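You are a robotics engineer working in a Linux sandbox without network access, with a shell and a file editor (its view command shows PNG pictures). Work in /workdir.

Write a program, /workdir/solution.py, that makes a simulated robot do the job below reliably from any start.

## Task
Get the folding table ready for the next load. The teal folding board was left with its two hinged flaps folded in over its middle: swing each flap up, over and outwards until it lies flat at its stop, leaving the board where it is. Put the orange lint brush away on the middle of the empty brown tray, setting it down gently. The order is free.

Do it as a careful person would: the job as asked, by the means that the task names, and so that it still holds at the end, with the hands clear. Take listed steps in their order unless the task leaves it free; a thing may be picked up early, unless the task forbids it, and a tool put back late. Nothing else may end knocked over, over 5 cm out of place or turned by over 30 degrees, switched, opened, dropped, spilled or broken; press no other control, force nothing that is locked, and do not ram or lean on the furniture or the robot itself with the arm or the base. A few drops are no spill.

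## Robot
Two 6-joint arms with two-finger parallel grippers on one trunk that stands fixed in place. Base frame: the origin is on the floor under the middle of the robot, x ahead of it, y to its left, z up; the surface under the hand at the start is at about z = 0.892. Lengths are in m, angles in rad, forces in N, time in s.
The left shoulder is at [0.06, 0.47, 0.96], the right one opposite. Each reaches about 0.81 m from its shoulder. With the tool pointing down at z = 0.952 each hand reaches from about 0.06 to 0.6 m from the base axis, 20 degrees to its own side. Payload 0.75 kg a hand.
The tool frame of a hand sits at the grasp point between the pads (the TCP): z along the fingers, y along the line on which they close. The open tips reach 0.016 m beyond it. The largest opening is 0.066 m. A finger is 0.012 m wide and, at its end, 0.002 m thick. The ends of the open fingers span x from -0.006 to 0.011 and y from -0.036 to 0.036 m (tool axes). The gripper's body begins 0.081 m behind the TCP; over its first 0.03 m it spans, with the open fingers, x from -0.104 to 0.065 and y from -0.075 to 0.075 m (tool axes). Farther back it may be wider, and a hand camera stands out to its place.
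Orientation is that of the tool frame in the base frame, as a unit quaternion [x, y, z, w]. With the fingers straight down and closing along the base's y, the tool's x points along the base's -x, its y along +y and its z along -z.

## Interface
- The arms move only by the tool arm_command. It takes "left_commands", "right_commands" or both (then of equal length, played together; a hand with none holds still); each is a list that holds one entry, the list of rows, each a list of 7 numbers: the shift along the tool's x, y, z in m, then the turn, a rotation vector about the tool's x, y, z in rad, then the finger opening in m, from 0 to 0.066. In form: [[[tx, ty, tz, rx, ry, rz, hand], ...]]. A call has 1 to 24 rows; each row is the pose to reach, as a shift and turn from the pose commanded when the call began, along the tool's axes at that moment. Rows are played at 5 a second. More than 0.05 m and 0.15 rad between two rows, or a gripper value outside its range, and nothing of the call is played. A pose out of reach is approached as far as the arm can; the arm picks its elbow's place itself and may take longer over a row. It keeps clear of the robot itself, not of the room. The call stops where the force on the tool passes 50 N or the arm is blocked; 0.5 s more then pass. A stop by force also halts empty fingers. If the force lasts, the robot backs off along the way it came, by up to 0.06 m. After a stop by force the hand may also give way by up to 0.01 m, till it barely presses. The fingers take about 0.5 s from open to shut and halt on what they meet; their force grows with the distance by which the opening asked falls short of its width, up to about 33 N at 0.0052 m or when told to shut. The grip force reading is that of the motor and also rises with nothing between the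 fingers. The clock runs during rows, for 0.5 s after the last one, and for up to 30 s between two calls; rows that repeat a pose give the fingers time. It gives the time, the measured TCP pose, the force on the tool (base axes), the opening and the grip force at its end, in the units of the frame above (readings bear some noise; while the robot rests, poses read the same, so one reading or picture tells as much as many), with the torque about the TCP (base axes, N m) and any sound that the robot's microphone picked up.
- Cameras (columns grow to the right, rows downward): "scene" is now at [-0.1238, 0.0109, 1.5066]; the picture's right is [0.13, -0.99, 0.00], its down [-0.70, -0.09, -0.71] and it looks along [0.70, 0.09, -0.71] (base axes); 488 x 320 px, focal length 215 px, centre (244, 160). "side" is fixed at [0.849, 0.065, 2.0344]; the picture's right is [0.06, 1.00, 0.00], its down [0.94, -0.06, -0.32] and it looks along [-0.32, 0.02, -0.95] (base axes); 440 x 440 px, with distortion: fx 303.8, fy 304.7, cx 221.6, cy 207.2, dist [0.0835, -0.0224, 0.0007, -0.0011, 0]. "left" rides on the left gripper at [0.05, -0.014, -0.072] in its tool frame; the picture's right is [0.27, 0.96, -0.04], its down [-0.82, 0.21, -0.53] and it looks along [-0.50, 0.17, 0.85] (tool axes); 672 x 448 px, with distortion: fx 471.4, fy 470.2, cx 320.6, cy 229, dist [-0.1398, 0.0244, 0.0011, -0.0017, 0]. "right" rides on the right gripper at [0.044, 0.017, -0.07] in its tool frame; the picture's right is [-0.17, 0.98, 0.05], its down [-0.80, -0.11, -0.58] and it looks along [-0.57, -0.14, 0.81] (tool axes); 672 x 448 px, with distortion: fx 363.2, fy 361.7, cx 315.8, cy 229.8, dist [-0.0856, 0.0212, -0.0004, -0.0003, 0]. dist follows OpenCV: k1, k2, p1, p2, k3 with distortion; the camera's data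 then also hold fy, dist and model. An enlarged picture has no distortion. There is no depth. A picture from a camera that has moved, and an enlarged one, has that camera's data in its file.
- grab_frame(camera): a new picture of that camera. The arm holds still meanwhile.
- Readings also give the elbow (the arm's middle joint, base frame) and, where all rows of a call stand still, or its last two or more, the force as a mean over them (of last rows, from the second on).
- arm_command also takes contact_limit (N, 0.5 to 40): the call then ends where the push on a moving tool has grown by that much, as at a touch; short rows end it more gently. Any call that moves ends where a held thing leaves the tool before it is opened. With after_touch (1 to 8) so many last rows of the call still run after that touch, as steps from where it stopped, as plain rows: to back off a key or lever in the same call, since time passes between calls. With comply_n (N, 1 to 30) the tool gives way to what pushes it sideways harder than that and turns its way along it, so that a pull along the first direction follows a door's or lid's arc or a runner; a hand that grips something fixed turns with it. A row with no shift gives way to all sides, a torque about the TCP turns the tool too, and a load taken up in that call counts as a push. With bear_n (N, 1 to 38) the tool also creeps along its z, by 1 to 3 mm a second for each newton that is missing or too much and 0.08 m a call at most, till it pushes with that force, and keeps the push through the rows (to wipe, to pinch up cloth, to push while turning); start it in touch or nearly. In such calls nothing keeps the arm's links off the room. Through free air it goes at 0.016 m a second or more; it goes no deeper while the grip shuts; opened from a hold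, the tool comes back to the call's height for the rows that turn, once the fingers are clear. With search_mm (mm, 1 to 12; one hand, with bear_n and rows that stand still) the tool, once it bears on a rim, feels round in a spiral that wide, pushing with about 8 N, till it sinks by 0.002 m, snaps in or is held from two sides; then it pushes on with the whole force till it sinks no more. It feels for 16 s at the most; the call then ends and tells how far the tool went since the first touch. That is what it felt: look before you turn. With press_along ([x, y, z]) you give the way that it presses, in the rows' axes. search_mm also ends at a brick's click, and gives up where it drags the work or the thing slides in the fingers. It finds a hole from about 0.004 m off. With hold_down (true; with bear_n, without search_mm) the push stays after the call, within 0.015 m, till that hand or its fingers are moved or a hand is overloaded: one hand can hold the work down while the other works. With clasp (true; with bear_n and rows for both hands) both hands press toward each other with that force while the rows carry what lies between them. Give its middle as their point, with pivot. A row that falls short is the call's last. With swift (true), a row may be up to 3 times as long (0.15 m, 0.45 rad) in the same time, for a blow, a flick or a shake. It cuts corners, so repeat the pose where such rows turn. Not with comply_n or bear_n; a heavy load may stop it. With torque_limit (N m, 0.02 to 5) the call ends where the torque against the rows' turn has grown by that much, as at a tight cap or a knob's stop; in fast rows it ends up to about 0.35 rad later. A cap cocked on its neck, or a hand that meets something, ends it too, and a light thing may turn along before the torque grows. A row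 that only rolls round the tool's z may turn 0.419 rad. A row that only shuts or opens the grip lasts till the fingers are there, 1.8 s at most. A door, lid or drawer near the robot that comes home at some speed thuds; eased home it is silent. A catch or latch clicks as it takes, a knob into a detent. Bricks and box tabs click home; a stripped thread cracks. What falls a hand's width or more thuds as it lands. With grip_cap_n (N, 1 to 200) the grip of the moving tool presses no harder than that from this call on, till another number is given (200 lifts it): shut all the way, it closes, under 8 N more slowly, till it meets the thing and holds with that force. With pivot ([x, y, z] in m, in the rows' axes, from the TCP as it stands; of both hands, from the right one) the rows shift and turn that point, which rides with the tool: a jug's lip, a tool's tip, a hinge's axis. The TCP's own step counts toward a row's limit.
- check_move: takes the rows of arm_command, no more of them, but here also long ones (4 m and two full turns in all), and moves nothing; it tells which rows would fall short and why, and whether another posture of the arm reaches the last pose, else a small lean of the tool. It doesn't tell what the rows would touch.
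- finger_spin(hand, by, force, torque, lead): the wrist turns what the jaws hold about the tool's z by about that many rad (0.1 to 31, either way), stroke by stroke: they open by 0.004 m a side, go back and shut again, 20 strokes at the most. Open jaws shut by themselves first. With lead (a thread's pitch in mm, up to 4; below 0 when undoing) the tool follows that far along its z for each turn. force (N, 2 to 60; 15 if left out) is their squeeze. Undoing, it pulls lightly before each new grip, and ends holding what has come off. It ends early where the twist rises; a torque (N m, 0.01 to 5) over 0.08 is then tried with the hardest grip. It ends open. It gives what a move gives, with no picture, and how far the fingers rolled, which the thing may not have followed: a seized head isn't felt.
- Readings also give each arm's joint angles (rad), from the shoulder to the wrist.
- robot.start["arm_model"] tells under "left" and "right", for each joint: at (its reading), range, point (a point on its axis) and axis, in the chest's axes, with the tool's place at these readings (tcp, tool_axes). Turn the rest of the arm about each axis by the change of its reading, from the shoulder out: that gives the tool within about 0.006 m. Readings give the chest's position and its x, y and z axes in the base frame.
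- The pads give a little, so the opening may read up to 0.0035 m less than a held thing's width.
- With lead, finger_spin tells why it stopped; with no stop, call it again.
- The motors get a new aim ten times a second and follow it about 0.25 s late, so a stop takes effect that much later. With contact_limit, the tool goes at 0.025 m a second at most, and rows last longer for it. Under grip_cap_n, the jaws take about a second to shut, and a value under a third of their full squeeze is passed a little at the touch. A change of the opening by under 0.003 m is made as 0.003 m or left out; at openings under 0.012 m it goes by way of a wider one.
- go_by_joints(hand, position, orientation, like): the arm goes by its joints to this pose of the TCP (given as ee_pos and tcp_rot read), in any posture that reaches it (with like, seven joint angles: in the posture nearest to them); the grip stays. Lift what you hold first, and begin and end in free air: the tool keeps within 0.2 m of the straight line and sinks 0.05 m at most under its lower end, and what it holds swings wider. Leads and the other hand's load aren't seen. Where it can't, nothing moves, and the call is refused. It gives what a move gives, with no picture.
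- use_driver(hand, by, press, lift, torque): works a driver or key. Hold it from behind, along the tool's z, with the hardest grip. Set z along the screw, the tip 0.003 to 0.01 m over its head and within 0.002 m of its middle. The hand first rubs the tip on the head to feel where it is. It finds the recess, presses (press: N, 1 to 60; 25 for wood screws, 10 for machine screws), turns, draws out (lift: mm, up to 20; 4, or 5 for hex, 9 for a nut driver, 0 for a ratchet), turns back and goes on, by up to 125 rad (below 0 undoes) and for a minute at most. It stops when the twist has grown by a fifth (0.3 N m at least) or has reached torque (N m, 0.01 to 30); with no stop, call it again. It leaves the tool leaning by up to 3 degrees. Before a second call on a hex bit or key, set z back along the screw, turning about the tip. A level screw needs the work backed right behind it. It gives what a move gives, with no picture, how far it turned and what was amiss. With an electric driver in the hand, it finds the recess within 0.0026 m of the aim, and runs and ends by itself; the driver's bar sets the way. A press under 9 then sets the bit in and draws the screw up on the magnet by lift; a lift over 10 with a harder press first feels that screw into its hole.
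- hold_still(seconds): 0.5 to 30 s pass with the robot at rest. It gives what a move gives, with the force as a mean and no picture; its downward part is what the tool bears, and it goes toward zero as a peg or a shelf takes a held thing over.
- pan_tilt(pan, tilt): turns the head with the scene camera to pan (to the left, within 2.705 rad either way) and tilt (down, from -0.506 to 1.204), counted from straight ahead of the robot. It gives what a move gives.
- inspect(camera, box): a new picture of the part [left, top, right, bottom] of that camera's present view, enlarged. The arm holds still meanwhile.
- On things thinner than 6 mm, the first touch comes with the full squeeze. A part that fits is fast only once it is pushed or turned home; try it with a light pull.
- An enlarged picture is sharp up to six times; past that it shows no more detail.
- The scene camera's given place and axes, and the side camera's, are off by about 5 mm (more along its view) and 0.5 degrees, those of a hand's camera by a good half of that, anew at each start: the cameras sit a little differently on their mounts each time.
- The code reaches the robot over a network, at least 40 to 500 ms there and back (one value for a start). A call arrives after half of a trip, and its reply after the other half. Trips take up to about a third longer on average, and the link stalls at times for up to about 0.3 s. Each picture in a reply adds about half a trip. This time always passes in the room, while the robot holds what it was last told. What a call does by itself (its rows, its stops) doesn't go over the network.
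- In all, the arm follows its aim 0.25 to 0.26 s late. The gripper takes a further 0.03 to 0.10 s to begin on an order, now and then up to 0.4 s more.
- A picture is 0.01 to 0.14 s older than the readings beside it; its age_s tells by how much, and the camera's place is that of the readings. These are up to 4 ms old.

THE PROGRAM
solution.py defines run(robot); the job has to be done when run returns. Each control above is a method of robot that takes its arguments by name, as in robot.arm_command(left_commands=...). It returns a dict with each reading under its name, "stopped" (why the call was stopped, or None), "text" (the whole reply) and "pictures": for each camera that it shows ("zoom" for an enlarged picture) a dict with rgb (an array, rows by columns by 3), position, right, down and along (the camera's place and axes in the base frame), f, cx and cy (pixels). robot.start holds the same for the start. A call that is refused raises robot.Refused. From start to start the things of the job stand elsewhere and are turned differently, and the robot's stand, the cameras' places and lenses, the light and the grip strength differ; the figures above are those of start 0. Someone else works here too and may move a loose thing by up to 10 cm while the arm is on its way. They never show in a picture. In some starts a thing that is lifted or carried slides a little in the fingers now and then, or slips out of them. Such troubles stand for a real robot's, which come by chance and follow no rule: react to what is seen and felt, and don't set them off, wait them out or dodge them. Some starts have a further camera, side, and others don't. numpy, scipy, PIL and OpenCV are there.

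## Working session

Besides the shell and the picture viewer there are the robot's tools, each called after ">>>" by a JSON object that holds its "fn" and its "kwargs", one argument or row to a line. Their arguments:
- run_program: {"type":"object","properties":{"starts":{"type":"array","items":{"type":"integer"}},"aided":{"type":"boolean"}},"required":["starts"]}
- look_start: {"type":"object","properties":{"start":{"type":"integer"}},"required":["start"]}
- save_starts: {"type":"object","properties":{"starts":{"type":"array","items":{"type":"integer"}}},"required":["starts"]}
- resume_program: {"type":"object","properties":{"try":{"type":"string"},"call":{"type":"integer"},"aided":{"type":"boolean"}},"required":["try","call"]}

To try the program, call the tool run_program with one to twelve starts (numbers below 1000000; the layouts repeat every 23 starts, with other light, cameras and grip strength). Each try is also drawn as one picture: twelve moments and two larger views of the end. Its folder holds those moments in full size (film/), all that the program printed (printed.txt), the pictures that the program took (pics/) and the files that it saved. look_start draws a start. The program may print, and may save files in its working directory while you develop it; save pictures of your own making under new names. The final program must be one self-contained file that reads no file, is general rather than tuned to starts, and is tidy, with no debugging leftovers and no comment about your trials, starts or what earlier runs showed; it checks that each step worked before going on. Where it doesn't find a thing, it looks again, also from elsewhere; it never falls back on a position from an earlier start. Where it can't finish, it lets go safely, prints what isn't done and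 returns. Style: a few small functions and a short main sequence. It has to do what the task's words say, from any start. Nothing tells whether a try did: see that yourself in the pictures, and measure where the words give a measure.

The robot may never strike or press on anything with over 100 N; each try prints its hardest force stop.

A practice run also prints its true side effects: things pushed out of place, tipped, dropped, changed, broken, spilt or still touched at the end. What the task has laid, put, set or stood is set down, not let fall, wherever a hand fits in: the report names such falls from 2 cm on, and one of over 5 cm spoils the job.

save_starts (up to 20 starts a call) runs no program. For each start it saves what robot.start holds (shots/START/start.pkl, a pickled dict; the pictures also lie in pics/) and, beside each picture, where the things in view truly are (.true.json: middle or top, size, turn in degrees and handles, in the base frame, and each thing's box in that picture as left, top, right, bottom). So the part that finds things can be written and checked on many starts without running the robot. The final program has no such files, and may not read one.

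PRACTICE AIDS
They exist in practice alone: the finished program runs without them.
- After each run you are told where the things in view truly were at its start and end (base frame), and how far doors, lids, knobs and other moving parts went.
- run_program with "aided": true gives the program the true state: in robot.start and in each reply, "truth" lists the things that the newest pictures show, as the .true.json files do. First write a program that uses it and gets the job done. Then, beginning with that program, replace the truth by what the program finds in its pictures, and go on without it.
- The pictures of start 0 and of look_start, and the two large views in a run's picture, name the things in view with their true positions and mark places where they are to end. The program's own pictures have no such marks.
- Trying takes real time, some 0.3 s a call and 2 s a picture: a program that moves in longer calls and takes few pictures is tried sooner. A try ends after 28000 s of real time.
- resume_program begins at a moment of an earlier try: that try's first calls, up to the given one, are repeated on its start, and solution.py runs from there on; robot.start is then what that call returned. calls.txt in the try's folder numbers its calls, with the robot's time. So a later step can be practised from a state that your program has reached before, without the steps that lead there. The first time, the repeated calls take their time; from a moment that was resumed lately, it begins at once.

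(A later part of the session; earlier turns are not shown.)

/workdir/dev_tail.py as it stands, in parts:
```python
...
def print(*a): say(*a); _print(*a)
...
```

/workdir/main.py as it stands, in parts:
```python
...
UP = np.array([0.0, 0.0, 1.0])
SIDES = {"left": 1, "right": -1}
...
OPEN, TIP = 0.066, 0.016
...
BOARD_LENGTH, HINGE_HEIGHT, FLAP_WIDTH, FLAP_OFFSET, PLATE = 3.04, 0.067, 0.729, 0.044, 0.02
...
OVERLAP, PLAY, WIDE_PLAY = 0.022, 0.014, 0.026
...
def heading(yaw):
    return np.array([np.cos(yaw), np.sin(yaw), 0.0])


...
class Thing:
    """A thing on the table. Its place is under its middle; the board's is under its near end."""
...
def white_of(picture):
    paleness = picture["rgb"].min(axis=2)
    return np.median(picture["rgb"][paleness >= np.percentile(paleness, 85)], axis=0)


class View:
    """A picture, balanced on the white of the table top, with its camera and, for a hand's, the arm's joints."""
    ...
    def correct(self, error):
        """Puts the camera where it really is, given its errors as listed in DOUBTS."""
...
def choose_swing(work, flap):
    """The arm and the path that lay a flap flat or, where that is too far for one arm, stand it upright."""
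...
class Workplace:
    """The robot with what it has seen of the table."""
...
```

```bash
cd /workdir && cat > an13.py <<'E'
import pickle,sys,glob,numpy as np,main
from main import *
np.set_printoptions(precision=1,suppress=True,linewidth=220,floatmode='fixed')
L=pickle.load(open('runs/007_start1/log.pkl','rb'))
class R: start=L[0][2]
w=Workplace(R); n=0
for k,kw,r in L:
    if k in('arm_command','grab_frame','inspect','go_by_joints','pan_tilt'): n+=1
    if k=='cal': w.errors=kw
    if k=='grab_frame' and kw['camera']=='scene': w.overview=View('scene',r['pictures']['scene'],white_of(r['pictures']['scene']),None).correct(w.errors['scene'])
    if k=='match': w.known[r['name']]=Thing(**r)
    if k=='arm_command' and n in (154,169):
        flap='right' if n<160 else 'left'
        arm,places,turns,op,aw=choose_swing(w,flap);b=w.known['board']
        angles=np.r_[getattr(b,flap),np.linspace(getattr(b,flap),0,len(op)-1)]
        for a,p,t,o in zip(angles,places,turns,op):
            d=t.apply(UP);along, outward = heading(b.yaw), SIDES[flap] * heading(b.yaw + np.pi / 2)
            radial, normal = outward * np.cos(a) + UP * np.sin(a), UP * np.cos(a) - outward * np.sin(a)
            corner = b.place + b.size * (outward / 2 + HINGE_HEIGHT * UP + FLAP_WIDTH * radial - FLAP_OFFSET * normal)
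            sg=-np.sign(t.apply([0,1,0])@normal)
            pts=p+t.apply([[0,sg*o/2,TIP],[0,sg*o/2,TIP-OVERLAP],[0,-sg*o/2,TIP]])
            F=(pts-corner)@np.array([along,-radial,normal]).T*1e3
            print('%5.1f yaw %4.0f dip %3.0f op %.0f'%(np.degrees(a),np.degrees(np.arctan2(d[1],d[0])),np.degrees(np.arcsin(-d[2])),o*1e3),p*1e3,'outer tip',F[0],'contact',F[1],'inner tip',F[2],'world contact',pts[1]*1e3)
E
python3 an13.py
```

```text
 93.0 yaw   23 dip  34 op 38 [592.7  20.4 912.6] outer tip [ 22.7  20.8 -14.5] contact [  5.7   8.7 -21.4] inner tip [13.0 13.9 21.4] world contact [593.8   0.6 913.4]
 93.0 yaw   23 dip  34 op 25 [591.0  20.4 913.7] outer tip [19.5 18.5 -8.5] contact [  2.4   6.4 -15.4] inner tip [13.0 13.9 15.4] world contact [590.3   6.5 915.4]
 83.7 yaw   23 dip  40 op 22 [589.0   3.7 917.3] outer tip [14.1 14.2 -8.5] contact [ -1.7  -0.5 -12.7] inner tip [11.0 11.3 12.7] world contact [586.8  -8.4 918.5]
 74.4 yaw   23 dip  46 op 18 [591.1 -12.8 914.7] outer tip [13.1 12.6 -8.5] contact [-1.3 -4.0 -9.4] inner tip [12.6 12.1  9.4] world contact [587.8 -23.0 916.3]
 65.1 yaw   29 dip  46 op 18 [592.9 -28.6 907.4] outer tip [13.4 12.8 -9.1] contact [-0.4 -4.4 -8.5] inner tip [13.7 13.1  8.5] world contact [589.5 -38.7 908.2]
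 55.8 yaw   29 dip  52 op 22 [596.8 -41.3 896.4] outer tip [ 14.3  13.6 -13.2] contact [ 2.1 -4.0 -8.5] inner tip [17.1 17.5  8.5] world contact [592.6 -53.2 896.6]
 46.5 yaw   34 dip  52 op 25 [598.5 -53.0 884.2] outer tip [ 14.4  13.6 -15.2] contact [ 2.8 -3.9 -8.5] inner tip [18.5 19.8  8.5] world contact [593.9 -65.9 883.0]
 37.2 yaw   34 dip  52 op 29 [599.3 -62.3 870.6] outer tip [ 13.2  12.1 -17.9] contact [ 1.5 -4.1 -8.5] inner tip [20.4 22.2  8.5] world contact [593.1 -76.5 867.8]
 27.9 yaw   34 dip  52 op 34 [599.8 -69.3 855.8] outer tip [ 11.2  10.0 -20.4] contact [-0.4 -4.4 -8.5] inner tip [22.8 24.4  8.5] world contact [591.5 -84.7 851.1]
 18.6 yaw   34 dip  52 op 40 [599.8 -74.0 840.3] outer tip [  8.0   7.5 -22.5] contact [-3.6 -4.8 -8.5] inner tip [25.7 26.2  8.5] world contact [588.6 -90.3 833.3]
  9.3 yaw   34 dip  52 op 47 [603.0 -72.9 830.0] outer tip [  7.1   7.4 -18.3] contact [-4.5 -2.5 -2.4] inner tip [33.1 29.5 14.6] world contact [587.6 -89.1 820.3]
  0.0 yaw   40 dip  52 op 55 [607.1 -69.9 831.9] outer tip [ 6.6  8.8 -2.2] contact [-4.3  0.4 15.0] inner tip [40.8 35.0 32.0] world contact [587.8 -86.2 819.5]
159.0 yaw    6 dip  34 op 46 [605.0 102.7 853.7] outer tip [ 38.3  23.1 -14.5] contact [ 20.2  17.3 -25.6] inner tip [16.0 16.0 25.6] world contact [611.0 113.0 874.5]
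159.0 yaw    6 dip  34 op 33 [601.7 101.6 854.1] outer tip [31.6 21.0 -8.5] contact [ 13.5  15.2 -19.6] inner tip [16.0 16.0 19.6] world contact [604.4 108.7 869.7]
149.0 yaw    6 dip  34 op 30 [599.4 108.9 868.8] outer tip [28.0 21.0 -8.5] contact [  9.9  13.4 -18.4] inner tip [15.4 15.7 18.4] world contact [600.5 117.7 882.4]
139.1 yaw    6 dip  34 op 28 [597.2 118.5 882.4] outer tip [24.4 20.3 -8.5] contact [  6.3  11.1 -17.0] inner tip [14.9 15.5 17.0] world contact [596.8 128.3 893.9]
129.2 yaw    6 dip  34 op 25 [595.1 130.4 894.4] outer tip [21.2 19.0 -8.5] contact [  3.1   8.5 -15.3] inner tip [14.6 15.2 15.3] world contact [593.3 140.4 903.8]
119.2 yaw    6 dip  34 op 22 [593.4 144.5 904.2] outer tip [18.5 17.6 -8.5] contact [  0.4   6.1 -13.3] inner tip [14.3 14.9 13.3] world contact [590.3 154.2 911.7]
109.3 yaw    6 dip  34 op 20 [591.8 160.3 911.3] outer tip [16.3 16.2 -8.5] contact [ -1.8   4.0 -11.3] inner tip [14.2 14.8 11.3] world contact [587.7 169.4 917.3]
 99.4 yaw    6 dip  34 op 18 [590.6 176.9 917.8] outer tip [14.5 12.3 -8.5] contact [-3.6 -0.1 -9.1] inner tip [14.1 12.1  9.1] world contact [585.6 185.1 922.5]
 89.4 yaw    6 dip  34 op 19 [592.6 195.1 923.3] outer tip [ 16.3   6.6 -10.0] contact [-1.8 -5.8 -8.5] inner tip [17.4  7.4  8.5] world contact [587.0 203.8 926.9]
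 79.5 yaw    6 dip  34 op 21 [602.0 214.0 920.0] outer tip [ 25.1   6.1 -12.2] contact [ 7.0 -5.8 -8.5] inner tip [28.0  8.0  8.5] world contact [595.4 223.8 922.4]
 69.6 yaw    6 dip  34 op 23 [610.2 232.0 913.7] outer tip [ 32.6   5.2 -14.2] contact [14.5 -6.0 -8.5] inner tip [37.8  8.4  8.5] world contact [602.5 242.6 914.6]
 59.6 yaw   11 dip  34 op 29 [605.2 248.2 904.8] outer tip [ 25.2   2.9 -17.6] contact [ 7.3 -6.2 -8.5] inner tip [35.7  8.2  8.5] world contact [594.8 259.7 903.9]
 49.7 yaw   17 dip  34 op 34 [598.6 261.0 891.3] outer tip [ 15.1   3.2 -20.3] contact [-2.4 -3.1 -8.5] inner tip [32.4  9.4  8.5] world contact [584.9 272.3 887.7]
 39.7 yaw   11 dip  40 op 37 [599.0 274.9 878.7] outer tip [ 13.9   0.8 -21.3] contact [-2.6 -5.9 -8.5] inner tip [33.7  8.9  8.5] world contact [584.3 286.4 873.7]
 29.8 yaw   17 dip  40 op 42 [604.1 276.8 858.2] outer tip [ 14.9   9.2 -23.1] contact [-1.3  6.2 -8.5] inner tip [42.4 14.4  8.5] world contact [585.7 285.3 849.7]
 19.9 yaw   17 dip  46 op 49 [608.7 280.2 841.3] outer tip [ 14.1  12.5 -24.8] contact [-0.7 11.1 -8.5] inner tip [50.5 16.0  8.5] world contact [586.3 285.9 830.6]
  9.9 yaw   23 dip  46 op 51 [608.4 275.4 831.5] outer tip [ 12.9  22.2 -17.1] contact [-1.4 25.1 -0.6] inner tip [50.3 14.8 16.4] world contact [585.9 272.6 818.7]
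  0.0 yaw   29 dip  52 op 55 [606.7 265.7 831.9] outer tip [ 8.9 37.8 -2.2] contact [-3.2 44.1 15.0] inner tip [47.3 17.9 32.0] world contact [584.5 253.5 819.5]
```

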